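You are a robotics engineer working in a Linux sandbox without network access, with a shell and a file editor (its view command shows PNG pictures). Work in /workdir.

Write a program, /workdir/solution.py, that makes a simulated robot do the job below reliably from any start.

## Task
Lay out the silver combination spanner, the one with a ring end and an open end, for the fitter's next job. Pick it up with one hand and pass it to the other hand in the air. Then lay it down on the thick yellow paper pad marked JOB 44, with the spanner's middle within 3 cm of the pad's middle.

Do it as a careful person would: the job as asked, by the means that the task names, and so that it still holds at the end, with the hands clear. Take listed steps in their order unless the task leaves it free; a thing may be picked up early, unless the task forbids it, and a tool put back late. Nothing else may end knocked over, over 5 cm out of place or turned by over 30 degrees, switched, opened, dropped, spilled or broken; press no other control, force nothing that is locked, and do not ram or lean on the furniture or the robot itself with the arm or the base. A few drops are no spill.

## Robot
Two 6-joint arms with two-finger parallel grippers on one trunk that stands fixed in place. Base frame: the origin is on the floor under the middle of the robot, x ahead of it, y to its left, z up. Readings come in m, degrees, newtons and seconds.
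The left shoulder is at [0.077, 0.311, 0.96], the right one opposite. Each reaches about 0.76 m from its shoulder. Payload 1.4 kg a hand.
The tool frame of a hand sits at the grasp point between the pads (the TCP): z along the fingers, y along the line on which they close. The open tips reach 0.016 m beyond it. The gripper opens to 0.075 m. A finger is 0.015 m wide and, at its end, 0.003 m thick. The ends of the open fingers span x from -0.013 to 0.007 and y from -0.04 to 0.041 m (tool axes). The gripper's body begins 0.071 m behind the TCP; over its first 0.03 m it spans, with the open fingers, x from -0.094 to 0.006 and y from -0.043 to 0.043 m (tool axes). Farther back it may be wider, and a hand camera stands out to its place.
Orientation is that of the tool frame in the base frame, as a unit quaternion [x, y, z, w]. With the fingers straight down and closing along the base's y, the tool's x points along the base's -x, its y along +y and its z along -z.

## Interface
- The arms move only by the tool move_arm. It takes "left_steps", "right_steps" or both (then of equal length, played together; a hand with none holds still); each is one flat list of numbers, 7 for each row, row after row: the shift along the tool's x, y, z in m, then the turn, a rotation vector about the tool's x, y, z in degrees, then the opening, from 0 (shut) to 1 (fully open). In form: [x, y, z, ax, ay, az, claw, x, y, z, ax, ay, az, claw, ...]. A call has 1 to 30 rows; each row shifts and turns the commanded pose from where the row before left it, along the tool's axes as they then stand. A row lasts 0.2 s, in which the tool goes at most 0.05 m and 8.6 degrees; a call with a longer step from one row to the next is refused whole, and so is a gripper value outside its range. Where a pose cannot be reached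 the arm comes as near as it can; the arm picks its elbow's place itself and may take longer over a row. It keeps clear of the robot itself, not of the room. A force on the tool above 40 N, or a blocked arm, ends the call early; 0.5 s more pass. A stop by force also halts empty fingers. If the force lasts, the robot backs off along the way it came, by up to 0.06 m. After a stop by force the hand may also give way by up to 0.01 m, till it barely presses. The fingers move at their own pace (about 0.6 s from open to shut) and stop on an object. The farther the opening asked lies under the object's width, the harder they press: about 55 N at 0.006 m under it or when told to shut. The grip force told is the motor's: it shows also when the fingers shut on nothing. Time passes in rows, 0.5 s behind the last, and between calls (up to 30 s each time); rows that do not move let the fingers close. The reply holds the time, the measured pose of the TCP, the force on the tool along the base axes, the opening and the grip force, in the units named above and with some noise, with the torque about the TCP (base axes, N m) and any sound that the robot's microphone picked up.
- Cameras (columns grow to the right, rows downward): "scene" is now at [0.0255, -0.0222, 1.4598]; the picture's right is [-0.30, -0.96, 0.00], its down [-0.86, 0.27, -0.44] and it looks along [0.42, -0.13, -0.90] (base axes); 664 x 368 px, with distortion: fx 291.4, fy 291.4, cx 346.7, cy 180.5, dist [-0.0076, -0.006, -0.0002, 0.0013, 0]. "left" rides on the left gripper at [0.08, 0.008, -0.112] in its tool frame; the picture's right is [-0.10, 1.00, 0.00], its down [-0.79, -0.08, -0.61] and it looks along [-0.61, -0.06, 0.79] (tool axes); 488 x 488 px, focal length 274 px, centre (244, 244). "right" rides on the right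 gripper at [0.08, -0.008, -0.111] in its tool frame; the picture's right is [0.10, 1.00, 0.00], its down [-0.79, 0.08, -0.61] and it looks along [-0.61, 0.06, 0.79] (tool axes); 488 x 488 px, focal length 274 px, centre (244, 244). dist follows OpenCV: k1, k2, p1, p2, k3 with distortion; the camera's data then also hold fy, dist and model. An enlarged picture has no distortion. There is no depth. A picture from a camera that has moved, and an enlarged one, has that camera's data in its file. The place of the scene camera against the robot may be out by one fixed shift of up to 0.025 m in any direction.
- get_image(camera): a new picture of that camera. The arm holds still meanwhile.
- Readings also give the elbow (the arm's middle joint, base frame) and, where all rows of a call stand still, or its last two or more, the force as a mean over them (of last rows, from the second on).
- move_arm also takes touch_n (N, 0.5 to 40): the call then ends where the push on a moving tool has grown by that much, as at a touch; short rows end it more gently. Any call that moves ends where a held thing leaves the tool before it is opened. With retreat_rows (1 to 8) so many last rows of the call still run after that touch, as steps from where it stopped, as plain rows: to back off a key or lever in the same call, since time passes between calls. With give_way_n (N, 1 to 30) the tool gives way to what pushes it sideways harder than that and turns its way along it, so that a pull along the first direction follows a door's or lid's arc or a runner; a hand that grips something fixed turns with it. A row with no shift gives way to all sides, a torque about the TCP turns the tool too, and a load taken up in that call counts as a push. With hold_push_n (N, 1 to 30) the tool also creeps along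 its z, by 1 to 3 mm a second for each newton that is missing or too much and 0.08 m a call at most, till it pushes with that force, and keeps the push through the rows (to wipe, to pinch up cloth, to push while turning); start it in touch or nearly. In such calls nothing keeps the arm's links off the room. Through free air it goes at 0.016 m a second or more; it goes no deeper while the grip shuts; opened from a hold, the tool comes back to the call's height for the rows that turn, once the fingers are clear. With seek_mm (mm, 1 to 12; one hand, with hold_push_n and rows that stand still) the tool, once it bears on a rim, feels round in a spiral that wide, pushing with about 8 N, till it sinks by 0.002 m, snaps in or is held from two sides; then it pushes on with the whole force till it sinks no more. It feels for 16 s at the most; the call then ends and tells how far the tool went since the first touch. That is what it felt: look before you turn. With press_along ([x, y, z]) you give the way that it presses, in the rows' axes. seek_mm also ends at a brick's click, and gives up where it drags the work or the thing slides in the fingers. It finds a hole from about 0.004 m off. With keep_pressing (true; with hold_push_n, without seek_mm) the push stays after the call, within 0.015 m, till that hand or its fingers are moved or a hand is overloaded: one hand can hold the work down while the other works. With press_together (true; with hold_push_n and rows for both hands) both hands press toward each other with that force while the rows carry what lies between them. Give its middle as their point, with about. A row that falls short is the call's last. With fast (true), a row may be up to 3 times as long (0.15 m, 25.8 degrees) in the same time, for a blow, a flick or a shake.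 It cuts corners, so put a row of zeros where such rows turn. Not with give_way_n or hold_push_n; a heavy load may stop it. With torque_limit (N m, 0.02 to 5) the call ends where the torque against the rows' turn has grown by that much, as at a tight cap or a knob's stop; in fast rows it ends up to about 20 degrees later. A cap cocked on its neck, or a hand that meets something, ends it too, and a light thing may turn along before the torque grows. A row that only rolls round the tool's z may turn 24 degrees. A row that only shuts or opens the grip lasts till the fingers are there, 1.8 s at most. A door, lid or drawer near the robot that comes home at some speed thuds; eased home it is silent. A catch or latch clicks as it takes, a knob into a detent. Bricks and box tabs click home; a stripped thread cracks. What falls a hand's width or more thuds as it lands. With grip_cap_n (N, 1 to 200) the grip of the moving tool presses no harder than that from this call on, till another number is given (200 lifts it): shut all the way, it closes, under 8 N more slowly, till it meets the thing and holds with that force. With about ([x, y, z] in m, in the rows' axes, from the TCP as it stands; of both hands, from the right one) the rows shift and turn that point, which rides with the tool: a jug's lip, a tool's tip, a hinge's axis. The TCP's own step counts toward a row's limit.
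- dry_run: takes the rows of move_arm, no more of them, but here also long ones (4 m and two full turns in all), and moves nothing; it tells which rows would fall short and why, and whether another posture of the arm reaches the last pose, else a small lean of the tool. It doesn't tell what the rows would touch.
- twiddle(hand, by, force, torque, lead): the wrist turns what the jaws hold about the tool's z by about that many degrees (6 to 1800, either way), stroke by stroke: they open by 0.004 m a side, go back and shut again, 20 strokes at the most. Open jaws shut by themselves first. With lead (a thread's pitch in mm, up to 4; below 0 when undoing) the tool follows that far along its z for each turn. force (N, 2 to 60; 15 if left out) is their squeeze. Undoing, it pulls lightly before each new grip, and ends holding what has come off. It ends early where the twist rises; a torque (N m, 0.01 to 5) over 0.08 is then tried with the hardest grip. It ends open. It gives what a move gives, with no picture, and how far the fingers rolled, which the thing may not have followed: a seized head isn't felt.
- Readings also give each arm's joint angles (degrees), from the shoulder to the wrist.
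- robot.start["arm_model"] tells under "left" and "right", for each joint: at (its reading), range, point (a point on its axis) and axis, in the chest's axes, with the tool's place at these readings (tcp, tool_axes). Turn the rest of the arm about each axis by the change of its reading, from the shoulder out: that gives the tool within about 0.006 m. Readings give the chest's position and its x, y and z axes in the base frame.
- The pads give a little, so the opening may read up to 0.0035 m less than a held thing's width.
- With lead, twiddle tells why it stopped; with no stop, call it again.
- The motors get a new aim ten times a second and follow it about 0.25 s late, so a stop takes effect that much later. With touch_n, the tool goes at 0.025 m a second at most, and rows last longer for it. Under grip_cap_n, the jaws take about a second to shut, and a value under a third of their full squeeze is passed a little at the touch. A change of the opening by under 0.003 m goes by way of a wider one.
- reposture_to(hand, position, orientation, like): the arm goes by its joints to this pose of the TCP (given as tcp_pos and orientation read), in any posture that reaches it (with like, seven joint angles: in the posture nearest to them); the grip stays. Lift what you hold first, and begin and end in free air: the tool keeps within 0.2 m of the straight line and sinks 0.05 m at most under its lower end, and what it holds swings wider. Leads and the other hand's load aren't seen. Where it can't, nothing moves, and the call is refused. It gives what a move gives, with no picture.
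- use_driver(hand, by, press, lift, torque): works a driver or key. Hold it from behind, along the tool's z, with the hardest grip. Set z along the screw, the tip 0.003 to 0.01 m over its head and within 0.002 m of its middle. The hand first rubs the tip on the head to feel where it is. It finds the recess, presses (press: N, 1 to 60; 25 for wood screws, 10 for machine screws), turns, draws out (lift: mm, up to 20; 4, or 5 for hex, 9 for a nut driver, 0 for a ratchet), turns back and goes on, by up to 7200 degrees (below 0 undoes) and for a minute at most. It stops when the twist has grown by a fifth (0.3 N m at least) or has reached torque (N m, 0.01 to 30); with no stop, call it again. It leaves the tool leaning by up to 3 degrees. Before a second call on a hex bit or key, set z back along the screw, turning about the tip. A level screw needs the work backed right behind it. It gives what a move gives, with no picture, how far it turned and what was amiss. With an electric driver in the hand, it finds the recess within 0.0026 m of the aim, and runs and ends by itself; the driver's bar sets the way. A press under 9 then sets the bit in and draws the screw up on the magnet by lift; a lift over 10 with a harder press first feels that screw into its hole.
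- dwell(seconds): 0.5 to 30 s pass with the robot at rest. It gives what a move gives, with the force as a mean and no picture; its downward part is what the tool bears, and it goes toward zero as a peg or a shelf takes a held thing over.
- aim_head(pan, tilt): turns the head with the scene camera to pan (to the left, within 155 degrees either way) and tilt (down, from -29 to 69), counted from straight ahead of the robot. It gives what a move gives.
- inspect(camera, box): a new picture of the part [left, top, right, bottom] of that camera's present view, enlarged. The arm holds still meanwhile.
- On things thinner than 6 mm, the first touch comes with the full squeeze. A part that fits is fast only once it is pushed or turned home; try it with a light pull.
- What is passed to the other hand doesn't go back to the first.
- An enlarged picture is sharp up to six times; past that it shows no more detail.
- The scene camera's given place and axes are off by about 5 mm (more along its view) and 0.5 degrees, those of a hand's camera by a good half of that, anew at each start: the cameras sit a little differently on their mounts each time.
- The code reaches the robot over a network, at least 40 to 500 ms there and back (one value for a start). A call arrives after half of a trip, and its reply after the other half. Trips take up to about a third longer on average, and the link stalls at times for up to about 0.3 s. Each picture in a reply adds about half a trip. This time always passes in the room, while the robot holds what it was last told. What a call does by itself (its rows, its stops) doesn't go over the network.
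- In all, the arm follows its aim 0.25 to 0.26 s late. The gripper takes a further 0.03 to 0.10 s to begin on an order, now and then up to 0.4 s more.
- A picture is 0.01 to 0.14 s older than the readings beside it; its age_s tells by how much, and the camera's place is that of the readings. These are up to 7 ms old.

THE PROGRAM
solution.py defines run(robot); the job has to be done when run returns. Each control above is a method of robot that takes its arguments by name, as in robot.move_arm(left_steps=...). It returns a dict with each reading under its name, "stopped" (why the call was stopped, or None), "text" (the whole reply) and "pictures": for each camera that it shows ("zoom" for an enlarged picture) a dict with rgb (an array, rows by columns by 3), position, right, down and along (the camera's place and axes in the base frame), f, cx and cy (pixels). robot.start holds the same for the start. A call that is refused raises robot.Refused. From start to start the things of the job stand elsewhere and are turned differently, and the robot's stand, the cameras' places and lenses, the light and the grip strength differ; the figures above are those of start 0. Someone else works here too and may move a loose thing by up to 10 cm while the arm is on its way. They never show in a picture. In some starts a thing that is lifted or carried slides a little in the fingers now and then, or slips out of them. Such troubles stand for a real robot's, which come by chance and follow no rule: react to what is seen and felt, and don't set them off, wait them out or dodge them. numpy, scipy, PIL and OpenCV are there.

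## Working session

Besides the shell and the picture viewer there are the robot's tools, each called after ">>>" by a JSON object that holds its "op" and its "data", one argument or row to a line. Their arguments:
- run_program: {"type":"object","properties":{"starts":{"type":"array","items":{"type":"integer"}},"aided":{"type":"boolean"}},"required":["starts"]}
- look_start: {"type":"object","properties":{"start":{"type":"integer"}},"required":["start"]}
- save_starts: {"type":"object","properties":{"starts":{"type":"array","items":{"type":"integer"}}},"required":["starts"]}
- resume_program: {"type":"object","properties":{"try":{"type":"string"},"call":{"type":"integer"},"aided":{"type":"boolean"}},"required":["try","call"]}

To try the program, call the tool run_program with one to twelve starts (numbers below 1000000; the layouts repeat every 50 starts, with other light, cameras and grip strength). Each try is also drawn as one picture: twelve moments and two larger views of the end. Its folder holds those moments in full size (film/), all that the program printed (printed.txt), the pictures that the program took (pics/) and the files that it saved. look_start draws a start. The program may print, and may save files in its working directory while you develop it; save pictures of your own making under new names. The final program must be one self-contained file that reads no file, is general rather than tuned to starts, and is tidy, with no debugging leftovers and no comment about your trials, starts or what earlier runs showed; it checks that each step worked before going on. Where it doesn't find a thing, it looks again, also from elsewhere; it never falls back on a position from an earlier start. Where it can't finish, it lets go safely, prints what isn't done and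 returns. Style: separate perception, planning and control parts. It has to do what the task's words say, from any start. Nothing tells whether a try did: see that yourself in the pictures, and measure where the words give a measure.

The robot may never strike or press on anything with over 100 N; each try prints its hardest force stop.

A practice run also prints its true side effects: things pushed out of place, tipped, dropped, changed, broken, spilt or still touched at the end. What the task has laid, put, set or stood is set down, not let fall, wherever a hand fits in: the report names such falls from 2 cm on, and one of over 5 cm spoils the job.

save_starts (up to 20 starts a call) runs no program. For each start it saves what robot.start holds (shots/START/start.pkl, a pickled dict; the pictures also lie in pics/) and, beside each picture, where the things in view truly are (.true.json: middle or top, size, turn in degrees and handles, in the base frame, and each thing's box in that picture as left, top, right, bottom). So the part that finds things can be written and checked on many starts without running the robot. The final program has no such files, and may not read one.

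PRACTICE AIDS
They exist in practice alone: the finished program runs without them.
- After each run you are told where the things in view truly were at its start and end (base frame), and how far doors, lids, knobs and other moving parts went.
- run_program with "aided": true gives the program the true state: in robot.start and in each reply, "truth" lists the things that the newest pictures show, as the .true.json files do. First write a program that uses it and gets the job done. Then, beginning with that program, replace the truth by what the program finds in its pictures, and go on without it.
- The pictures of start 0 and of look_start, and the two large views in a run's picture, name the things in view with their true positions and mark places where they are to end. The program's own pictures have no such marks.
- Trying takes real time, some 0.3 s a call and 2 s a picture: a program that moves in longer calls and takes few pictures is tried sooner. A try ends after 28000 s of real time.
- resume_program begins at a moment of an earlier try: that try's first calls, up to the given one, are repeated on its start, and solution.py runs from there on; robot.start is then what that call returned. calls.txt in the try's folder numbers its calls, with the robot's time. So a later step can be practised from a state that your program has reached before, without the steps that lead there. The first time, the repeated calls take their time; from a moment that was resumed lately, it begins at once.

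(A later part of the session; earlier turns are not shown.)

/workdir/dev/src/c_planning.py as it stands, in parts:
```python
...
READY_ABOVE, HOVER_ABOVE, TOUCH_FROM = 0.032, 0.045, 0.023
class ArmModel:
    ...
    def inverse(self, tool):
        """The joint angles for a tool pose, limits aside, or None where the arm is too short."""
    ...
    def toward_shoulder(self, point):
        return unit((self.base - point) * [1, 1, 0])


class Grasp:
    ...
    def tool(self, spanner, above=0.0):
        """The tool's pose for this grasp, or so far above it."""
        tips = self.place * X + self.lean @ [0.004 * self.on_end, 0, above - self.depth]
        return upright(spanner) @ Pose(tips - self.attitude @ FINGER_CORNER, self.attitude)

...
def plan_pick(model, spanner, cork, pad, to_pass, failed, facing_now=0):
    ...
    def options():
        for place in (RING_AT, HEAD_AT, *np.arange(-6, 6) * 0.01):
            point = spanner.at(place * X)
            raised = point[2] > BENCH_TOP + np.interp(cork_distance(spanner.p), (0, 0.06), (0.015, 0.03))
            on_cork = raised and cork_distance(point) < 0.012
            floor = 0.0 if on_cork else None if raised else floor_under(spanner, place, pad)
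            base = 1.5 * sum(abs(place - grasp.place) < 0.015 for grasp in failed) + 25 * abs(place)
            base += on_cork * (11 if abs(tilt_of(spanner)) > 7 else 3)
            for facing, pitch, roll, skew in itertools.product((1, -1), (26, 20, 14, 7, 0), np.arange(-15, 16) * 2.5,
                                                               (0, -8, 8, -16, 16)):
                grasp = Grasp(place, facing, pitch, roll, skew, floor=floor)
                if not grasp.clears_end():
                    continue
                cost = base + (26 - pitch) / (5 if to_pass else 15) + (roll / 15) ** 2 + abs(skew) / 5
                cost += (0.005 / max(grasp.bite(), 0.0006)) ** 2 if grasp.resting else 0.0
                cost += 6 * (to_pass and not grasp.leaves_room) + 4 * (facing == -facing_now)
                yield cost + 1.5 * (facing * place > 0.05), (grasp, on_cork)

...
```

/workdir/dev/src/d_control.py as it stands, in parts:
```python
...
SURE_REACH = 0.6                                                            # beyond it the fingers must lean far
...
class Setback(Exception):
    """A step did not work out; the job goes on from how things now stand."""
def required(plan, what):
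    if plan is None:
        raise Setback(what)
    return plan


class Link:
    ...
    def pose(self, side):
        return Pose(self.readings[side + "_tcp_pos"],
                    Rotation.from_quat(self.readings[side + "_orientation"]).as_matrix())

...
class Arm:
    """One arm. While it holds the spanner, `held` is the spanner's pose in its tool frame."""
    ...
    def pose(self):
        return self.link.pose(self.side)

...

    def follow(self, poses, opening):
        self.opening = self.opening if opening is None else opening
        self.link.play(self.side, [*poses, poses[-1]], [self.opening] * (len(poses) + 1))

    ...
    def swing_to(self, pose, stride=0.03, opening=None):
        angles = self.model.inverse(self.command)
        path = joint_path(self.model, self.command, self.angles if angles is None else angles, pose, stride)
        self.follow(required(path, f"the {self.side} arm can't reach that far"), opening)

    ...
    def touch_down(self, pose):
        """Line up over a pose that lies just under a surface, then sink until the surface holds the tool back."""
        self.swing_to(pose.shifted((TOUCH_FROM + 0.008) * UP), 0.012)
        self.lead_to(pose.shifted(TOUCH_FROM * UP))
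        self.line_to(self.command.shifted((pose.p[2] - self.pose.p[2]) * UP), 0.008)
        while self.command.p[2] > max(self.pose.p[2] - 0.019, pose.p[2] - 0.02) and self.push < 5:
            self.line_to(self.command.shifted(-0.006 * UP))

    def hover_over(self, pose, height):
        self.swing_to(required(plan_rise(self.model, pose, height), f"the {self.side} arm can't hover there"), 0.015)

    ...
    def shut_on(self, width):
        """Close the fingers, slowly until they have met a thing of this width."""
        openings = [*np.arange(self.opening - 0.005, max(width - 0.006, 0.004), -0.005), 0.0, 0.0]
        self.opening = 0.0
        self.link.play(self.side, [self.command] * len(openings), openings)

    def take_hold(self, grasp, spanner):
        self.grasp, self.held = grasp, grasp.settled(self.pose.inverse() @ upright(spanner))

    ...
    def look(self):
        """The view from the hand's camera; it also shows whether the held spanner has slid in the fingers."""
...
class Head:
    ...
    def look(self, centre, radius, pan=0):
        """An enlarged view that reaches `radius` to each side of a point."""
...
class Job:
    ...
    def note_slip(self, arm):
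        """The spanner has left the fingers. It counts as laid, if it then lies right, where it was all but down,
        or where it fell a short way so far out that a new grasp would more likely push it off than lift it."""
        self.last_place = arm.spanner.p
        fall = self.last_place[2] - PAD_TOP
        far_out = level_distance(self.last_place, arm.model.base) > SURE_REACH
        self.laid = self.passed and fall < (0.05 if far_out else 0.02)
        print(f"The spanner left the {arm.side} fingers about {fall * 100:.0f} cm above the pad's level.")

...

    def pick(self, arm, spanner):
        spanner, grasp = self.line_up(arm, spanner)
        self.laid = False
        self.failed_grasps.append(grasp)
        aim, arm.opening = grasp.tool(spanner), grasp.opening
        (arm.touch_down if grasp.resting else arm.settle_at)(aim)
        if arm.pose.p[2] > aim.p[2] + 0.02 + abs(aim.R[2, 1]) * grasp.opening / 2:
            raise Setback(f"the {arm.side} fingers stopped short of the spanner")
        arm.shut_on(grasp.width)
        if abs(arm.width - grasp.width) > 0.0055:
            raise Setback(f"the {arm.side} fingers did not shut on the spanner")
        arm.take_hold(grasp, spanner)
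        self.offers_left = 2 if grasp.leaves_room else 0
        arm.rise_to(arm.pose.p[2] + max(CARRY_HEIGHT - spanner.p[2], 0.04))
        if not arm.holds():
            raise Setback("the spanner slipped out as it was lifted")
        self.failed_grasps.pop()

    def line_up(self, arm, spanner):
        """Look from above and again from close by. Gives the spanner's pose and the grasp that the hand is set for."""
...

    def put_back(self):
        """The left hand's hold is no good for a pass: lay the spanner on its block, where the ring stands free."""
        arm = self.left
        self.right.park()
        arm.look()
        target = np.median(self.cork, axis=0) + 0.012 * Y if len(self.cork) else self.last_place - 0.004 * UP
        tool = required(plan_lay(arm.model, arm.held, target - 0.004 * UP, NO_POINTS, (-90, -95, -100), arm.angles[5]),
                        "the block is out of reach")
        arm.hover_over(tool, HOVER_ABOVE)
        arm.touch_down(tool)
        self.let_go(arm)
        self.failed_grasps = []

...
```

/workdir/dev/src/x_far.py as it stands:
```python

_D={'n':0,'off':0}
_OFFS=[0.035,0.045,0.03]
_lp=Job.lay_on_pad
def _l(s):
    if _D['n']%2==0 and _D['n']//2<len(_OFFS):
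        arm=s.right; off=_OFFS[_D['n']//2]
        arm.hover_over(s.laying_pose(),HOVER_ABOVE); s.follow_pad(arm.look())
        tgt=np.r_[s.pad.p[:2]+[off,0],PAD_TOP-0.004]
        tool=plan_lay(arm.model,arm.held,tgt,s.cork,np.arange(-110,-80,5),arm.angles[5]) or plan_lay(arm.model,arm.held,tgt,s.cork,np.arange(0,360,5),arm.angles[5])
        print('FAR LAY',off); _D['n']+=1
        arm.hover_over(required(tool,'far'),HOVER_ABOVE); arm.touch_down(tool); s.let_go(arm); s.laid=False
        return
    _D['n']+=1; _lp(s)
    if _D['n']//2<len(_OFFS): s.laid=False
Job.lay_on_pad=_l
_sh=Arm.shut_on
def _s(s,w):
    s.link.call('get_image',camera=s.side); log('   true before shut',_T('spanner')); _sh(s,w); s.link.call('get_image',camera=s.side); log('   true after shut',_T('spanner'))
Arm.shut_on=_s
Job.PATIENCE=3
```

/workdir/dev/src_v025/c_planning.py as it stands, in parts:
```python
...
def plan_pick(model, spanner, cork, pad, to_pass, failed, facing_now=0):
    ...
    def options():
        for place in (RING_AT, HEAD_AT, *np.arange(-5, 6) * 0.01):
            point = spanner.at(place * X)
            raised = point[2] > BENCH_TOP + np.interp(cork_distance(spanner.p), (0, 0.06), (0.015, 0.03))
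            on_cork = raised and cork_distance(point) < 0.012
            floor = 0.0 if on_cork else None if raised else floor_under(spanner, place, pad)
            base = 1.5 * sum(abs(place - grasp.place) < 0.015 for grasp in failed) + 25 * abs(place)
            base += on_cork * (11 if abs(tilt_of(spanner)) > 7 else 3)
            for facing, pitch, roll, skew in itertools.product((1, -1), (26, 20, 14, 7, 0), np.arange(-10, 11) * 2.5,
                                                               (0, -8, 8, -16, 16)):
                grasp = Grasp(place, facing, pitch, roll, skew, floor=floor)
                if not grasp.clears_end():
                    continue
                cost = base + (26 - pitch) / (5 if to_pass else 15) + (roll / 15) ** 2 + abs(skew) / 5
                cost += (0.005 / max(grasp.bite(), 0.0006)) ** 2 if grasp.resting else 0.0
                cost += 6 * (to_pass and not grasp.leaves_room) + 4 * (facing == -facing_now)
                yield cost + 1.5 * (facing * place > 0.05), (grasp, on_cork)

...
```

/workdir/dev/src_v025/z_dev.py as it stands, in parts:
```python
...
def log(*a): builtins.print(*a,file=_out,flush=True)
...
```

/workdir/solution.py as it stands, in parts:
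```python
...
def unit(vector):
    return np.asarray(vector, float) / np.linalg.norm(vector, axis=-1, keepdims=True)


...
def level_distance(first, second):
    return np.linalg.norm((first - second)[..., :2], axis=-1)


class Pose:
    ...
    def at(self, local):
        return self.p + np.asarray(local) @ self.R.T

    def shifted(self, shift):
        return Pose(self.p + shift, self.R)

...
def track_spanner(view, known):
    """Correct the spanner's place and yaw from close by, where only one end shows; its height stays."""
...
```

```bash
cd /workdir; cat dev/src/b_perception.py; python3 dev/t26.py 028_start69 029_start10 029_start18 029_start25 029_start28 029_start3 029_start30
```

```text
# ======================================================================================================
# Perception
# ======================================================================================================

BENCH_TOP = 0.76                        # nominal: it centres the searches, the hand cameras then measure
BLOCK_TOP = BENCH_TOP + 0.03            # the cork block, and about the other low things on the bench
PAD_TOP = BENCH_TOP + 0.008
PAD_HALF = np.array([0.0635, 0.038])
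PAD_BINDING = 0.006
RING_AT, HEAD_AT = -0.077, 0.0718       # centres of the spanner's two ends, from its middle
FLAT, ON_EDGE = 0, 90                   # the spanner's roll about its length when at rest
SHANK = np.array([[-0.067, 0.0056], [-0.05, 0.005], [0.0, 0.0055], [0.042, 0.0062], [0.059, 0.0083]])


class Outline:
    """The edges of a flat thing: points in its own frame, each with its direction, height and part name."""

    def __init__(self):
        self.points, self.tangents = np.empty((0, 3)), np.empty((0, 3))
        self.half, self.wall, self.part = np.empty(0), np.empty(0, bool), np.empty(0, str)

    def add(self, part, corners, half_thickness, wall=True, spacing=0.001):
        """Add a run of edge that has the material on its left. Without a wall only its near rim shows."""
        corners = np.c_[corners, np.zeros(len(corners))]
        run = np.r_[0, np.cumsum(np.linalg.norm(np.diff(corners, axis=0), axis=1))]
        count = int(run[-1] / spacing) + 1
        ends = np.column_stack([np.interp(np.linspace(0, run[-1], count + 1), run, c) for c in corners.T])
        self.points = np.vstack([self.points, (ends[1:] + ends[:-1]) / 2])
        self.tangents = np.vstack([self.tangents, unit(np.diff(ends, axis=0))])
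        self.half = np.r_[self.half, [half_thickness] * count]
        self.wall = np.r_[self.wall, [wall] * count]
        self.part = np.r_[self.part, [part] * count]

    def edges(self, pose, eye):
        """Points, tangents and part names of the rims that show from eye, in the thing's frame."""
        sight = unit(pose.inverse().at(eye) - self.points)
        far = np.flatnonzero(self.wall & ((sight * np.cross(self.tangents, UP)).sum(axis=1) > 0.15))
        index = np.r_[np.arange(len(self.points)), far]
        heights = np.sign(sight[:, 2].mean()) * np.r_[self.half, -self.half[far]]
        return self.points[index] + np.outer(heights, UP), self.tangents[index], self.part[index]


def spanner_outline():
    """The spanner, with x from the ring toward the open end."""
    def arc(centre, radius, first, last):
        angles = np.radians(np.linspace(first, last, 40))
        return centre + radius * np.c_[np.cos(angles), np.sin(angles)]

    ring, head = (RING_AT, 0.0), (HEAD_AT, 0.0015)
    jaw = [[0.0858, -0.0024], [0.0716, -0.0057], [0.0668, 0.0003], [0.0678, 0.0071], [0.0815, 0.0109]]
    outline = Outline()
    outline.add("ring", arc(ring, 0.0099, 32, 328), 0.0045)
    outline.add("ring", arc(ring, 0.0099, -32, 32), 0.0045, wall=False)
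    outline.add("ring", arc(ring, 0.007, 360, 0), 0.0045)
    outline.add("shank", SHANK[::-1], 0.0018, spacing=0.002)
    outline.add("shank", SHANK * [1, -1], 0.0018, spacing=0.002)
    outline.add("head", arc(head, 0.0144, 44, 150), 0.0027)
    outline.add("head", arc(head, 0.0144, 150, 224), 0.0027, wall=False)
    outline.add("head", arc(head, 0.0144, 224, 342), 0.0027)
    outline.add("head", jaw, 0.0027)
    return outline


def pad_outline():
    """The pad's yellow face; the red binding lies along its +y side."""
    long, wide = PAD_HALF
    corners = [[-long, -wide], [long, -wide], [long, wide - PAD_BINDING], [-long, wide - PAD_BINDING]]
    outline = Outline()
    for part, first, second in zip(("foot", "right", "top", "left"), corners, corners[1:] + corners[:1]):
        outline.add(part, [first, second], 0.0, wall=False, spacing=0.002)
    return outline


SPANNER, PAD = spanner_outline(), pad_outline()


def edge_field(image):
    """Edge direction (as a doubled angle) at each pixel, about equally strong for faint and bold edges."""
    smooth = cv2.GaussianBlur(image, (0, 0), 0.8)
    across, down = (cv2.Sobel(smooth, cv2.CV_32F, dx, 1 - dx, scale=1 / 8) for dx in (1, 0))
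    scale = 2 * cv2.GaussianBlur((across ** 2 + down ** 2).mean(axis=2), (0, 0), 2.0) + 1.5 ** 2
    return np.dstack([(across ** 2 - down ** 2).mean(axis=2), (2 * across * down).mean(axis=2)]) / scale[..., None]


def doubled(directions):
    return np.c_[directions[:, 0] ** 2 - directions[:, 1] ** 2, 2 * directions[:, 0] * directions[:, 1]]


def sample(image, pixels):
    return cv2.remap(image, pixels.astype(np.float32), None, cv2.INTER_LINEAR)


def correlate(image, kernel):
    return cv2.filter2D(image, -1, kernel.astype(np.float32), borderType=cv2.BORDER_CONSTANT)


def gripper_screens(tool, width):
    """A gripper's body and two fingers, each as the corners of a convex body, with some margin."""
    def slab(xs, ys, z):
        return [(x, y, z) for x in xs for y in ys]

    bodies = [slab((-0.094, 0.012), (-0.07, 0.07), -0.06) + slab((-0.094, 0.012), (-0.07, 0.07), -0.1)]
    for side in (1, -1):
        bodies.append(slab((-0.003, 0.009), side * (width / 2 + np.array([-0.001, 0.006])), 0.019)
                      + slab((-0.07, 0.009), side * (width / 2 + np.array([-0.001, 0.027])), -0.06))
    return [tool.at(body) for body in bodies]


def spanner_screen(spanner):
    """The corners of a box round the spanner's shank."""
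    return spanner.at(list(itertools.product((-0.088, 0.088), (-0.009, 0.009), (-0.003, 0.003))))


class View:
    """A picture and its camera. The convex bodies in `screens` hide what lies behind them."""

    def __init__(self, picture, screens=()):
        self.rgb = picture["rgb"].astype(np.float32)
        self.eye = np.array(picture["position"], float)
        self.axes = unit([picture["right"], picture["down"], picture["along"]])
        self.focal = np.array([picture["f"], picture.get("fy", picture["f"])])
        self.centre = np.array([picture["cx"], picture["cy"]]) - 0.5
        hidden = np.ones(self.rgb.shape[:2], np.uint8)
        hidden[2:-2, 2:-2] = 0
        for body in screens:
            cv2.fillConvexPoly(hidden, cv2.convexHull(self.project(body).astype(np.int32)), 1)
        self.clear = 1 - hidden.astype(np.float32)
        self.field = edge_field(self.rgb)
        bench_grey = np.maximum(np.median(self.rgb[hidden == 0], axis=0), 1)
        self.colours = cv2.GaussianBlur(self.rgb, (0, 0), 1.0) / bench_grey
        self.washed_out = ((self.rgb[..., :2].min(axis=2) > 240) & (bench_grey.mean() > 105)).astype(np.float32)

    def project(self, points):
        local = (np.asarray(points) - self.eye) @ self.axes.T
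        return self.centre + self.focal * local[..., :2] / np.maximum(local[..., 2:], 1e-3)

    def slide(self, points, height):
        """Move points along their lines of sight to the given height."""
        rays = np.asarray(points) - self.eye
        return self.eye + rays * (height - self.eye[2]) / rays[..., 2:]

    def shows(self, points):
        return sample(self.clear, self.project(points)[None])[0] > 0.99


class TopView:
    """A view as seen from straight above on a level plane: columns run along x and rows along y."""

    def __init__(self, view, centre, reach, cell):
        self.view, self.centre, self.cell = view, np.array(centre, float), cell
        xs, ys = (np.arange(c - r, c + r, cell) for c, r in zip(centre, reach))
        self.points = np.dstack([*np.meshgrid(xs, ys), np.full((len(ys), len(xs)), centre[2])])
        self.pixels = view.project(self.points)
        self.clear = cv2.erode(self.of(view.clear), np.ones((5, 5)))

    def of(self, image):
        return sample(image, self.pixels)

    def peaks(self, scores, count, apart):
        """The cells with the best scores, at least `apart` from each other."""
        scores, cells = scores.copy(), []
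        for _ in range(count):
            cell = cv2.minMaxLoc(scores)[3]
            cells.append(cell[::-1])
            cv2.circle(scores, cell, int(apart / self.cell), -1e9, -1)
        return cells


class Sighting:
    """A thing's pose and, for each part of its outline, the share in view and the share of that borne out."""

    def __init__(self, pose, shown, support):
        self.pose, self.shown, self.support = pose, shown, support
        self.score = sum(shown[part] * (support[part] - 0.45) for part in shown)
        self.whole = False

    def bears_out(self, part, shown, support):
        return self.shown[part] >= shown and self.support[part] >= support


def fit(view, outline, start, expected, spread, slack):
    """Pull an outline from the pose `start` onto the picture's edges, which are first sought within `slack`.

    It is held to the pose `expected` by `spread`, the standard deviations of shift and turn in its own axes.
    """
    pose, spread = start, np.array(spread, float)
    per_metre = view.focal[0] / np.linalg.norm(start.p - view.eye)
    finest = max(0.8, 0.0004 * per_metre)
    steps = np.linspace(-2.5, 2.5, 21)
    for width in np.r_[np.geomspace(max(slack * per_metre, finest), finest, 20), [finest] * 12]:
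        local, tangents, parts = outline.edges(pose, view.eye)
        pixels, shown = view.project(pose.at(local)), view.shows(pose.at(local))
        normals = unit(view.project(pose.at(local + 1e-4 * tangents)) - pixels)[:, ::-1] * [1, -1]
        probes = sample(view.field, pixels[:, None] + width * steps[:, None] * normals[:, None])
        strength = np.maximum((probes * doubled(normals)[:, None]).sum(axis=2), 0) * shown[:, None]
        pull = strength ** 2 * np.exp(-steps ** 2 / 2)
        offsets = width * (pull @ steps) / (pull.sum(axis=1) + 1e-6)
        weights = np.minimum(pull.max(axis=1) / 0.25, 1) / (3 * width) ** 2
        slopes = np.column_stack([((view.project(pose.stepped(nudge).at(local)) - pixels) * normals).sum(axis=1)
                                  for nudge in np.diag(spread) * 0.01]) / 0.01
        system = slopes.T @ (weights[:, None] * slopes) + np.eye(6)
        drive = slopes.T @ (weights * offsets) + pose.step_to(expected) / spread
        pose = pose.stepped(np.linalg.solve(system, drive) * spread)
    borne = np.minimum(strength[:, np.abs(steps) <= 1].max(axis=1) / 0.5, 1)
    members = {str(part): parts == part for part in np.unique(parts)}
    return Sighting(pose, {part: shown[of].mean() for part, of in members.items()},
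                    {part: borne[of].sum() / max(shown[of].sum(), 1) for part, of in members.items()})


def spanner_candidates(top, yaws, roll, heights, count):
    """Slide the spanner's ring, shank and head over a top view; give the poses where the three agree best."""
    view, level = top.view, top.centre[2]
    field = cv2.GaussianBlur(edge_field(top.of(view.rgb)) * top.clear[..., None], (0, 0), 0.001 / top.cell)

    def agreement(attitude, part, anchor):
        pose = Pose(top.centre, attitude)
        local, tangents, parts = SPANNER.edges(pose, view.eye)
        points, ahead = (view.slide(pose.at((local + step * tangents)[parts == part] - anchor * X), level)
                         for step in (0, 1e-4))
        cells = np.rint((points - top.centre)[:, 1::-1] / top.cell).astype(int)
        half = np.abs(cells).max(axis=0)
        kernel = np.zeros((*(2 * half + 1), 2))
        np.add.at(kernel, tuple((cells + half).T), -doubled(unit(ahead - points)) / len(cells))
        return np.sqrt(np.maximum(sum(correlate(field[..., k], kernel[..., k]) for k in (0, 1)), 0))

    def offset_by(scores, offset):
        return cv2.warpAffine(scores, np.c_[np.eye(2), -offset[:2] / top.cell], scores.shape[::-1])

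    best, choice, options = np.zeros_like(top.clear), np.zeros(top.clear.shape, int), []
    for yaw in yaws:
        attitudes = [turn(UP, yaw) @ turn(X, roll + flip) for flip in (0, 180)]
        ring, shank = agreement(attitudes[0], "ring", RING_AT), agreement(attitudes[0], "shank", 0.0)
        for attitude in attitudes:
            head = agreement(attitude, "head", HEAD_AT)
            for height in heights:
                along = heading(yaw) * (view.eye[2] - level) / (view.eye[2] - height)
                scores = shank + offset_by(ring, RING_AT * along) + offset_by(head, HEAD_AT * along)
                choice[scores > best] = len(options)
                best = np.maximum(best, scores)
                options.append((height, attitude))
    picks = [(top.points[cell], *options[choice[cell]]) for cell in top.peaks(best, count, apart=0.006)]
    return [Pose(view.slide(point, height), attitude) for point, height, attitude in picks]


def find_spanner(view, expected, shift, swing, rise, roll=FLAT):
    """Look for the spanner within `shift` sideways, `swing` in yaw and `rise` in height of the expected pose.

    Gives None unless the picture bears out the shank and an end; with both ends the sighting is `whole`.
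    """
    top = TopView(view, expected.p, (shift + 0.11, shift + 0.11), 0.001)
    yaws = bearing(expected.R[:, 0]) + np.arange(-swing, swing + 1, 2)
    levels = 2 * int(rise / np.linalg.norm(expected.p - view.eye) / 0.025) + 3
    heights = expected.p[2] + np.linspace(-rise, rise, levels)
    spread = (shift, shift, rise, 2, 10, swing)
    best = max((fit(view, SPANNER, start, Pose(expected.p, start.R), spread, slack=0.002)
                for start in spanner_candidates(top, yaws, roll, heights, 5)), key=lambda sighting: sighting.score)
    ends = [best.bears_out(end, shown=0.6, support=0.55) for end in ("ring", "head")]
    best.whole = all(ends)
    return best if best.bears_out("shank", shown=0.5, support=0.6) and any(ends) else None


def search_spanner(view, centre, reach, closer_view):
    """The pose of the spanner, lying any way round in an area, or None. `closer_view` gives a view of a point."""
    top = TopView(view, centre, reach, cell=0.0018)
    heights = centre[2] + (view.eye[2] - centre[2]) * np.array([-0.044, 0, 0.044])
    for candidate in spanner_candidates(top, np.arange(0, 360, 3), FLAT, heights, 3):
        candidate = Pose(view.slide(candidate.p, centre[2]), candidate.R)
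        sighting = find_spanner(closer_view(candidate.p), candidate, shift=0.015, swing=8, rise=0.04)
        if sighting and sighting.whole:
            return sighting.pose
    return None


def find_standing_spanner(view, place):
    """The pose of the spanner if it stands on its edge near a place, crosswise to the robot; else None."""
    sighting = find_spanner(view, Pose(place, turn(UP, -90)), shift=0.07, swing=40, rise=0.03, roll=ON_EDGE)
    return sighting.pose if sighting and sighting.score > 0.74 else None


def track_spanner(view, known):
    """Correct the spanner's place and yaw from close by, where only one end shows; its height stays."""
    spread = (0.006, 0.006, 0.0002, 0.2, 0.2, 3)
    starts = [known.shifted(known.R @ shift) for shift in itertools.product((-0.005, 0, 0.005), (-0.004, 0.004), [0])]
    best = max((fit(view, SPANNER, start, known, spread, slack=0.003) for start in starts),
               key=lambda sighting: sighting.score)
    end_seen = any(best.bears_out(end, shown=0.5, support=0.55) for end in ("ring", "head"))
    return best.pose if best.bears_out("shank", shown=0.3, support=0.7) and end_seen else None


def is_yellow(colours):
    red, green, blue = np.moveaxis(colours, -1, 0)
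    return (green > 1.4) & (green > 0.9 * red) & (green < 1.2 * red) & (blue < 0.86 * green)


def is_red(colours):
    red, green, blue = np.moveaxis(colours, -1, 0)
    return (red > 1.45 * green) & (green < 1.35 * blue)


def find_pad(view, centre, reach):
    """Look for a yellow rectangle of the pad's size with a red binding; `whole` if its place is fixed both ways."""
    top = TopView(view, [*centre[:2], PAD_TOP], reach, 0.002)
    yellow = is_yellow(top.of(view.colours)) | (top.of(view.washed_out) > 0.5)
    yellow = cv2.morphologyEx(yellow.astype(np.float32), cv2.MORPH_CLOSE, np.ones((5, 5)))
    marks = np.arange(-45, 46) * top.cell
    grid = np.dstack(np.meshgrid(marks, marks))
    yaws, scores = np.arange(0, 180, 4), []
    for yaw in yaws:
        beyond = (np.abs(grid @ turn(UP, yaw)[:2, :2]) - PAD_HALF + [0, PAD_BINDING / 2]).max(axis=2)
        face, border = beyond < 0, (beyond > 0.003) & (beyond < 0.014)
        scores.append((correlate((1.5 * yellow - 0.5) * top.clear, face)
                       + correlate((0.15 - 1.15 * yellow) * top.clear, border)) / face.sum())
    scores, sightings = np.array(scores), []
    for cell in top.peaks(scores.max(axis=0), 3, apart=0.05):
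        if scores[:, cell[0], cell[1]].max() < 0.16:
            continue
        for half_turn in (0, 180):
            attitude = turn(UP, yaws[scores[:, cell[0], cell[1]].argmax()] + half_turn)
            start = Pose(top.points[cell] + attitude[:, 1] * PAD_BINDING / 2, attitude)
            sighting = fit(view, PAD, start, start, (0.02, 0.02, 0.012, 3, 3, 6), slack=0.004)
            binding = sighting.pose.at([[x, PAD_HALF[1] - PAD_BINDING / 2, 0] for x in np.linspace(-0.058, 0.058, 30)])
            shown = view.shows(binding)
            redness = is_red(sample(view.colours, view.project(binding)[None])[0])[shown].sum()
            if shown.sum() < 8 or redness > 0.3 * shown.sum():
                sighting.score += redness / len(binding)
                sightings.append(sighting)
    if not sightings:
        return None
    best = max(sightings, key=lambda sighting: sighting.score)
    best.whole = all(any(best.bears_out(side, shown=0.4, support=0.55) for side in pair)
                     for pair in (("foot", "top"), ("left", "right")))
    return best


def pad_points(pad):
    """Points that cover the pad's face."""
    return pad.at([[x, y, 0] for x, y in itertools.product(*np.outer(PAD_HALF, np.linspace(-1, 1, 9)))])


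def whole_pad(view, centre, reach):
    sighting = find_pad(view, centre, reach)
    return sighting.pose if sighting and sighting.whole else None


def find_cork(view, centre, reach):
    """Points that cover the top of the cork block, as far as the view shows it."""
    top = TopView(view, [*centre[:2], BLOCK_TOP], reach, 0.001)
    red, green, blue = np.moveaxis(cv2.GaussianBlur(top.of(view.colours), (0, 0), 1.5), -1, 0)
    cork = (red > 1.45) & (green > 0.68 * red) & (green < 0.89 * red) & (blue < 0.88 * green) & (top.clear > 0.5)
    cork = cv2.morphologyEx(cork.astype(np.uint8), cv2.MORPH_OPEN, np.ones((5, 5)))
    cork = cv2.morphologyEx(cork, cv2.MORPH_CLOSE, np.ones((25, 25)))
    covered = np.zeros_like(cork)
    for patch in cv2.findContours(cork, cv2.RETR_EXTERNAL, cv2.CHAIN_APPROX_SIMPLE)[0]:
        if cv2.contourArea(patch) * top.cell ** 2 > 0.0008:
            cv2.fillConvexPoly(covered, cv2.convexHull(patch), 1)
    return top.points[::4, ::4][covered[::4, ::4] > 0]


10 55 0.072 f-1 p26 r17.5 sk-8  way y [-11.   -5.5  -2.6  -2.3] read [-3.9 -2.3 10.5] seen [-3.6 -2.6 10.5] w28.4
18 53 -0.050 f-1 p20 r37.5 sk0  way y [-26.3 -15.1 -14.2] read [ -5.3 -14.2  13.1] seen None w0.0
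18 68 0.072 f-1 p26 r17.5 sk16  way y [-11.8  -7.9  -5. ] read [-10.2  -5.   15.6] seen [-9.  -6.5 15.7] w4.8
18 83 -0.040 f-1 p26 r35.0 sk0  way y [-21.7 -15.6 -15.3] read [ -6.2 -15.3  13. ] seen [ -8.2 -10.4  16.1] w0.0
25 55 0.072 f-1 p20 r12.5 sk-8  way y [-7.7 -5.3 -4.5 -4.4] read [-9.1 -4.4 17.1] seen [-6.8 -2.7 18.4] w28.5
25 81 0.072 f-1 p20 r10.0 sk0  way y [-8.9 -3.3 -0.4] read [-7.7 -0.4 17.7] seen [-5.8 -0.2 18.5] w28.8
25 108 0.072 f-1 p20 r15.0 sk-8  way y [ -2.7 -10.8  -7.6] read [-9.7 -7.6 18.3] seen [-7.9 -6.  19.5] w4.7
25 123 0.072 f-1 p20 r20.0 sk8  way y [-12.1  -8.4  -9.1] read [-12.1  -9.1  24.4] seen [-9.7 -9.2 25.3] w44.9
25 137 0.072 f-1 p26 r17.5 sk8  way y [ -1.2 -10.1 -13.5] read [-16.2 -13.5  20.4] seen [-21.6  -3.2  21.6] w0.1
28 58 0.072 f-1 p26 r15.0 sk0  way y [-11.8  -5.6  -3.4  -3.8] read [-3.2 -3.8  7.7] seen [-3.4 -3.6  7.6] w27.8
28 87 0.072 f-1 p26 r7.5 sk0  way y [-4.9 -4.6 -4.7 -5.6 -4.9] read [-3.7 -4.9  4.9] seen [-3.7 -4.2  5. ] w29.2
28 115 -0.040 f-1 p26 r37.5 sk0  way y [-26.6  -7.2  -6.5  -8.8 -11.1] read [ -2.3 -11.1  10.4] seen [-4.7 -4.8 14.8] w0.0
28 131 0.072 f-1 p20 r22.5 sk16  way y [-13.5 -10.8 -13.3] read [ -9.4 -13.3  13.4] seen [-8.5 -9.6 15.4] w0.1
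3 55 0.072 f-1 p26 r12.5 sk-16  way y [  1.9  -8.6 -11.6  -9.5 -11.1 -12.6] read [ -8.3 -12.6   7.5] seen [ -7.2 -15.4   7.2] w0.0
3 75 0.072 f-1 p26 r15.0 sk-8  way y [-6.4 -6.7 -0.1 -1.6 -1.8 -1.  -0.9] read [-3.1 -0.9  2.9] seen [-1.6 -6.8  1.9] w29.4
3 108 0.072 f-1 p26 r10.0 sk-8  way y [  2.6  -6.   -9.6  -9.4  -9.6 -12.4 -11.8] read [ -8.9 -11.8   7. ] seen [ -8.2 -13.3   7. ] w0.0
3 126 0.010 f-1 p26 r17.5 sk0  way y [-0.4 -4.6 -3.8 -1.5 -2.5] read [ 0.1 -2.5  9.9] seen [-2.1 -3.1  8.6] w0.0
30 83 -0.050 f-1 p20 r37.5 sk0  way y [-25.1 -12.1  -7.9  -9.8] read [-2.2 -9.8  8.4] seen [-1.8 -5.5 12.1] w0.0
30 101 0.072 f-1 p26 r20.0 sk8  way y [-13.1  -9.8  -4.   -3.7  -3.5] read [-3.9 -3.5  6.2] seen [-3.6 -3.9  6.3] w4.9
30 119 0.072 f-1 p26 r17.5 sk0  way y [-14.3  -7.3   2.3   2.2   2.5] read [-4.4  2.5  6.9] seen [-6.1  6.4  7.3] w28.5
30 140 0.072 f-1 p26 r17.5 sk8  way y [-9.6  1.2 -0.9 -0.4  0.2  0.5  0.5] read [-3.1  0.5  9.6] seen [-1.8  0.2 10.2] w28.6
30 157 0.040 f-1 p7 r27.5 sk8  way y [-19.2 -12.9  -3.5  -3.4] read [-2.7 -3.4  7.6] seen [-1.8 -3.3  7.9] w3.7
```

```bash
cd /workdir; python3 - <<'E'
p='dev/src/c_planning.py'; s=open(p).read()
s=s.replace("np.arange(-15, 16) * 2.5,","np.arange(-10, 11) * 2.5,"); open(p,'w').write(s)
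p='dev/src/d_control.py'; s=open(p).read()
old=s[s.index("    def pick(self, arm, spanner):"):s.index("        arm.take_hold(grasp, spanner)\n        self.offers_left")]
new='''    def pick(self, arm, spanner):
        spanner, grasp = self.line_up(arm, spanner)
        self.laid = False
        self.failed_grasps.append(grasp)
        spanner = self.straddle(arm, spanner, grasp)
        arm.shut_on(grasp.width)
        if abs(arm.width - grasp.width) > 0.0055:
            if 0.003 < arm.width < grasp.width and arm.is_far_from(spanner.p):      # held on its edge: draw it nearer
                aim = grasp.tool(spanner)
                arm.hover_over(aim, READY_ABOVE)
                arm.touch_down(aim.shifted(0.05 * arm.model.toward_shoulder(spanner.p)))
            raise Setback(f"the {arm.side} fingers did not shut on the spanner's sides")
'''
s=s.replace(old,new)
s=s.replace('''    def put_back(self):''','''    def straddle(self, arm, spanner, grasp):
        """Lower the fingers on both sides of the spanner. Where one comes too near it, rise, look and aim anew."""
        arm.opening, allowance = grasp.opening, 0.0
        for _ in range(3):
            aim = grasp.tool(spanner)
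            aim = aim.shifted(allowance * unit(aim.R[:, 1] * [1, 1, 0]))
            (arm.touch_down if grasp.resting else arm.settle_at)(aim)
            astray = arm.pose.inverse().at(spanner.at(grasp.place * X))[1]
            if abs(astray) < 0.0065 and arm.pose.p[2] < aim.p[2] + 0.02 + abs(aim.R[2, 1]) * grasp.opening / 2:
                return spanner
            allowance += 0.7 * astray
            arm.swing_to(grasp.tool(spanner, READY_ABOVE + 0.006), 0.012)
            spanner = required(track_spanner(arm.look(), spanner), "the spanner is not under the hand")
        raise Setback(f"the {arm.side} fingers did not get down beside the spanner")

    def put_back(self):''')
s=s.replace('''    def follow(self, poses, opening):''','''    def is_far_from(self, place):
        return level_distance(place, self.model.base) > SURE_REACH

    def follow(self, poses, opening):''')
s=s.replace('''        far_out = level_distance(self.last_place, arm.model.base) > SURE_REACH
        self.laid = self.passed and fall < (0.05 if far_out else 0.02)
''','''        self.laid = self.passed and fall < (0.05 if arm.is_far_from(self.last_place) else 0.02)
''')
open(p,'w').write(s)
E
cat >> dev/src/x_far.py <<'E'
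_td=Arm.touch_down
def _t(s,p):
    _td(s,p); log('   touched: aim',p.p,'at',s.pose.p)
Arm.touch_down=_t
E
dev/build.sh x_far.py; python3 -c "import ast;ast.parse(open('solution.py').read())"; awk 'length>120' dev/src/[abcd]_*.py
```

```text
(no output)
```

>>> {"op": "run_program", "data": {
  "starts": [3,10,18,25,28,37],
  "aided": true
}}

```text
start 3: the program ran to its end; ended at 289 s after 107 calls; force stops 0; side effects: none; picture: runs/030_start3/film.png
truly, at the start (base frame, m): spanner middle [0.63, 0.1, 0.792], turned -90.0 degrees; job card pad middle [0.654, -0.258, 0.764], turned 13.0 degrees; sponge middle [0.55, 0.72, 0.776]; nut driver middle [0.6, 0.323, 0.775], turned -90.0 degrees; sanding block middle [0.63, 0.1, 0.775], turned -90.0 degrees
truly, at the end (base frame, m): spanner middle [0.739, -0.262, 0.764], turned -110.0 degrees; job card pad middle [0.644, -0.249, 0.764], turned 13.0 degrees; nut driver middle [0.6, 0.323, 0.775], turned -90.0 degrees; sponge middle [0.55, 0.72, 0.776]
truly, parts that move: gauge slider slides from 0 (shut) to 98 (open) mm: 0 at the start, 0 to 0 on the way, 0 at the end; bend key slides from 0 (shut) to 5 (open) mm: -0 at the start, -0 to -0 on the way, -0 at the end; control switch turns from -45 (shut) to 45 (open) degrees: 45 at the start, 45 to 45 on the way, 45 at the end; belt run key slides from 0 (shut) to 5 (open) mm: -0 at the start, -0 to -0 on the way, -0 at the end; parts scale tare button slides from 0 (shut) to 2 (open) mm: -0 at the start, -0 to -0 on the way, -0 at the end; tool box lid turns from 0 (shut) to 105 (open) degrees: -0 at the start, -0 to -0 on the way, -0 at the end; other half of the number six blank turns from 0 (shut) to 90 (open) degrees: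 -0 at the start, -0 to -0 on the way, -0 at the end
FAR LAY 0.035
Setback: the right arm's move ended early: stopped in row 4 (right hand): the held thing left the tool; the commanded pose is now the measured one.
The spanner left the right fingers about 5 cm above the pad's level.
Setback: the right fingers did not shut on the spanner's sides.
Setback: the right fingers did not shut on the spanner's sides.
Setback: the right hand can't reach the spanner.
Setback: the right hand can't reach the spanner.
Setback: the right hand can't reach the spanner.
Not done: the spanner is not known to lie on the middle of the pad.

start 10: the program ran to its end; ended at 434 s after 198 calls; force stops 0; side effects: none; picture: runs/030_start10/film.png
truly, at the start (base frame, m): spanner middle [0.63, 0.1, 0.792], turned -90.0 degrees; job card pad middle [0.683, -0.104, 0.764], turned -4.0 degrees; nut driver middle [0.6, 0.45, 0.775], turned -90.0 degrees; sponge middle [0.55, 0.72, 0.776]; sanding block middle [0.63, 0.1, 0.775], turned -90.0 degrees
truly, at the end (base frame, m): spanner middle [0.686, -0.096, 0.77], turned -103.0 degrees; job card pad middle [0.681, -0.1, 0.764], turned -3.0 degrees; nut driver middle [0.6, 0.45, 0.775], turned -90.0 degrees; sponge middle [0.55, 0.72, 0.776]
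truly, parts that move: gauge slider slides from 0 (shut) to 98 (open) mm: 0 at the start, 0 to 0 on the way, 0 at the end; other half of the number five blank turns from 0 (shut) to 90 (open) degrees: -0 at the start, -0 to -0 on the way, -0 at the end; parts scale tare button slides from 0 (shut) to 2 (open) mm: -0 at the start, -0 to -0 on the way, -0 at the end
FAR LAY 0.035
FAR LAY 0.045
FAR LAY 0.03
The spanner's middle lies 0.4 cm from the pad's.
Done: the spanner was passed from the left hand to the right and lies on the pad.

start 18: the program ran to its end; ended at 530 s after 237 calls; force stops 0; side effects: none; picture: runs/030_start18/film.png
truly, at the start (base frame, m): spanner middle [0.58, 0.05, 0.792], turned -90.0 degrees; job card pad middle [0.669, -0.084, 0.764], turned 161.0 degrees; sanding block middle [0.58, 0.05, 0.775], turned -90.0 degrees; nut driver middle [0.622, 0.33, 0.775], turned -90.0 degrees
truly, at the end (base frame, m): spanner middle [0.677, -0.077, 0.77], turned -95.0 degrees; job card pad middle [0.666, -0.078, 0.764], turned 161.0 degrees; sponge middle [0.5, 0.67, 0.776]; nut driver middle [0.622, 0.33, 0.775], turned -90.0 degrees
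truly, parts that move: gauge slider slides from 0 (shut) to 98 (open) mm: 0 at the start, 0 to 0 on the way, 0 at the end; other half of the number five blank turns from 0 (shut) to 90 (open) degrees: -0 at the start, -0 to -0 on the way, -0 at the end; other half of the number four blank turns from 0 (shut) to 90 (open) degrees: -0 at the start, -0 to -0 on the way, -0 at the end
FAR LAY 0.035
Setback: the right fingers did not shut on the spanner's sides.
FAR LAY 0.045
Setback: the right fingers did not shut on the spanner's sides.
FAR LAY 0.03
The spanner's middle lies 0.9 cm from the pad's.
Done: the spanner was passed from the left hand to the right and lies on the pad.

start 25: the program ran to its end; ended at 508 s after 235 calls; force stops 0; side effects: none; picture: runs/030_start25/film.png
truly, at the start (base frame, m): spanner middle [0.63, 0.1, 0.792], turned -90.0 degrees; job card pad middle [0.676, -0.187, 0.764], turned -172.0 degrees; sponge middle [0.55, 0.72, 0.776]; nut driver middle [0.665, 0.38, 0.775], turned -90.0 degrees; sanding block middle [0.63, 0.1, 0.775], turned -90.0 degrees
truly, at the end (base frame, m): spanner middle [0.672, -0.162, 0.77], turned -110.0 degrees; job card pad middle [0.665, -0.169, 0.764], turned -171.0 degrees; sponge middle [0.55, 0.72, 0.776]
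truly, parts that move: gauge slider slides from 0 (shut) to 98 (open) mm: 0 at the start, 0 to 0 on the way, 0 at the end; parts scale tare button slides from 0 (shut) to 2 (open) mm: -0 at the start, -0 to -0 on the way, -0 at the end; other half of the number five blank turns from 0 (shut) to 90 (open) degrees: -0 at the start, -0 to -0 on the way, -0 at the end; bend key slides from 0 (shut) to 5 (open) mm: -0 at the start, -0 to -0 on the way, -0 at the end; control switch turns from -45 (shut) to 45 (open) degrees: 45 at the start, 45 to 45 on the way, 45 at the end; other half of the number six blank turns from 0 (shut) to 90 (open) degrees: -0 at the start, -0 to -0 on the way, -0 at the end
FAR LAY 0.035
Setback: the right fingers did not shut on the spanner's sides.
FAR LAY 0.045
Setback: the right fingers did not shut on the spanner's sides.
FAR LAY 0.03
The spanner's middle lies 0.7 cm from the pad's.
Done: the spanner was passed from the left hand to the right and lies on the pad.

start 28: the program ran to its end; ended at 520 s after 250 calls; force stops 0; side effects: none; picture: runs/030_start28/film.png
truly, at the start (base frame, m): spanner middle [0.63, 0.15, 0.792], turned -90.0 degrees; job card pad middle [0.656, -0.051, 0.764], turned -23.0 degrees; sponge middle [0.55, 0.77, 0.776]; nut driver middle [0.69, 0.43, 0.775], turned -90.0 degrees
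truly, at the end (base frame, m): spanner middle [0.653, -0.034, 0.77], turned -112.0 degrees; job card pad middle [0.651, -0.039, 0.764], turned -24.0 degrees
truly, parts that move: gauge slider slides from 0 (shut) to 98 (open) mm: 0 at the start, 0 to 0 on the way, 0 at the end
FAR LAY 0.035
Setback: the right fingers did not shut on the spanner's sides.
FAR LAY 0.045
Setback: the right fingers did not shut on the spanner's sides.
FAR LAY 0.03
The spanner's middle lies 0.4 cm from the pad's.
Done: the spanner was passed from the left hand to the right and lies on the pad.

start 37: the program ran to its end; ended at 476 s after 226 calls; force stops 0; side effects: none; picture: runs/030_start37/film.png
truly, at the start (base frame, m): spanner middle [0.58, 0.1, 0.792], turned -90.0 degrees; job card pad middle [0.649, -0.092, 0.764], turned -31.0 degrees; sanding block middle [0.58, 0.1, 0.775], turned -90.0 degrees
truly, at the end (base frame, m): spanner middle [0.664, -0.074, 0.77], turned -111.0 degrees; job card pad middle [0.661, -0.074, 0.764], turned -25.0 degrees; sponge middle [0.5, 0.72, 0.776]
truly, parts that move: gauge slider slides from 0 (shut) to 98 (open) mm: 0 at the start, 0 to 0 on the way, 0 at the end; other half of the number five blank turns from 0 (shut) to 90 (open) degrees: -0 at the start, -0 to -0 on the way, -0 at the end; other half of the number four blank turns from 0 (shut) to 90 (open) degrees: -0 at the start, -0 to -0 on the way, -0 at the end; other half of the number six blank turns from 0 (shut) to 90 (open) degrees: -0 at the start, -0 to -0 on the way, -0 at the end
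FAR LAY 0.035
FAR LAY 0.045
FAR LAY 0.03
Setback: the right arm's move ended early: out of reach.
The spanner's middle lies 0.3 cm from the pad's.
Done: the spanner was passed from the left hand to the right and lies on the pad.
```

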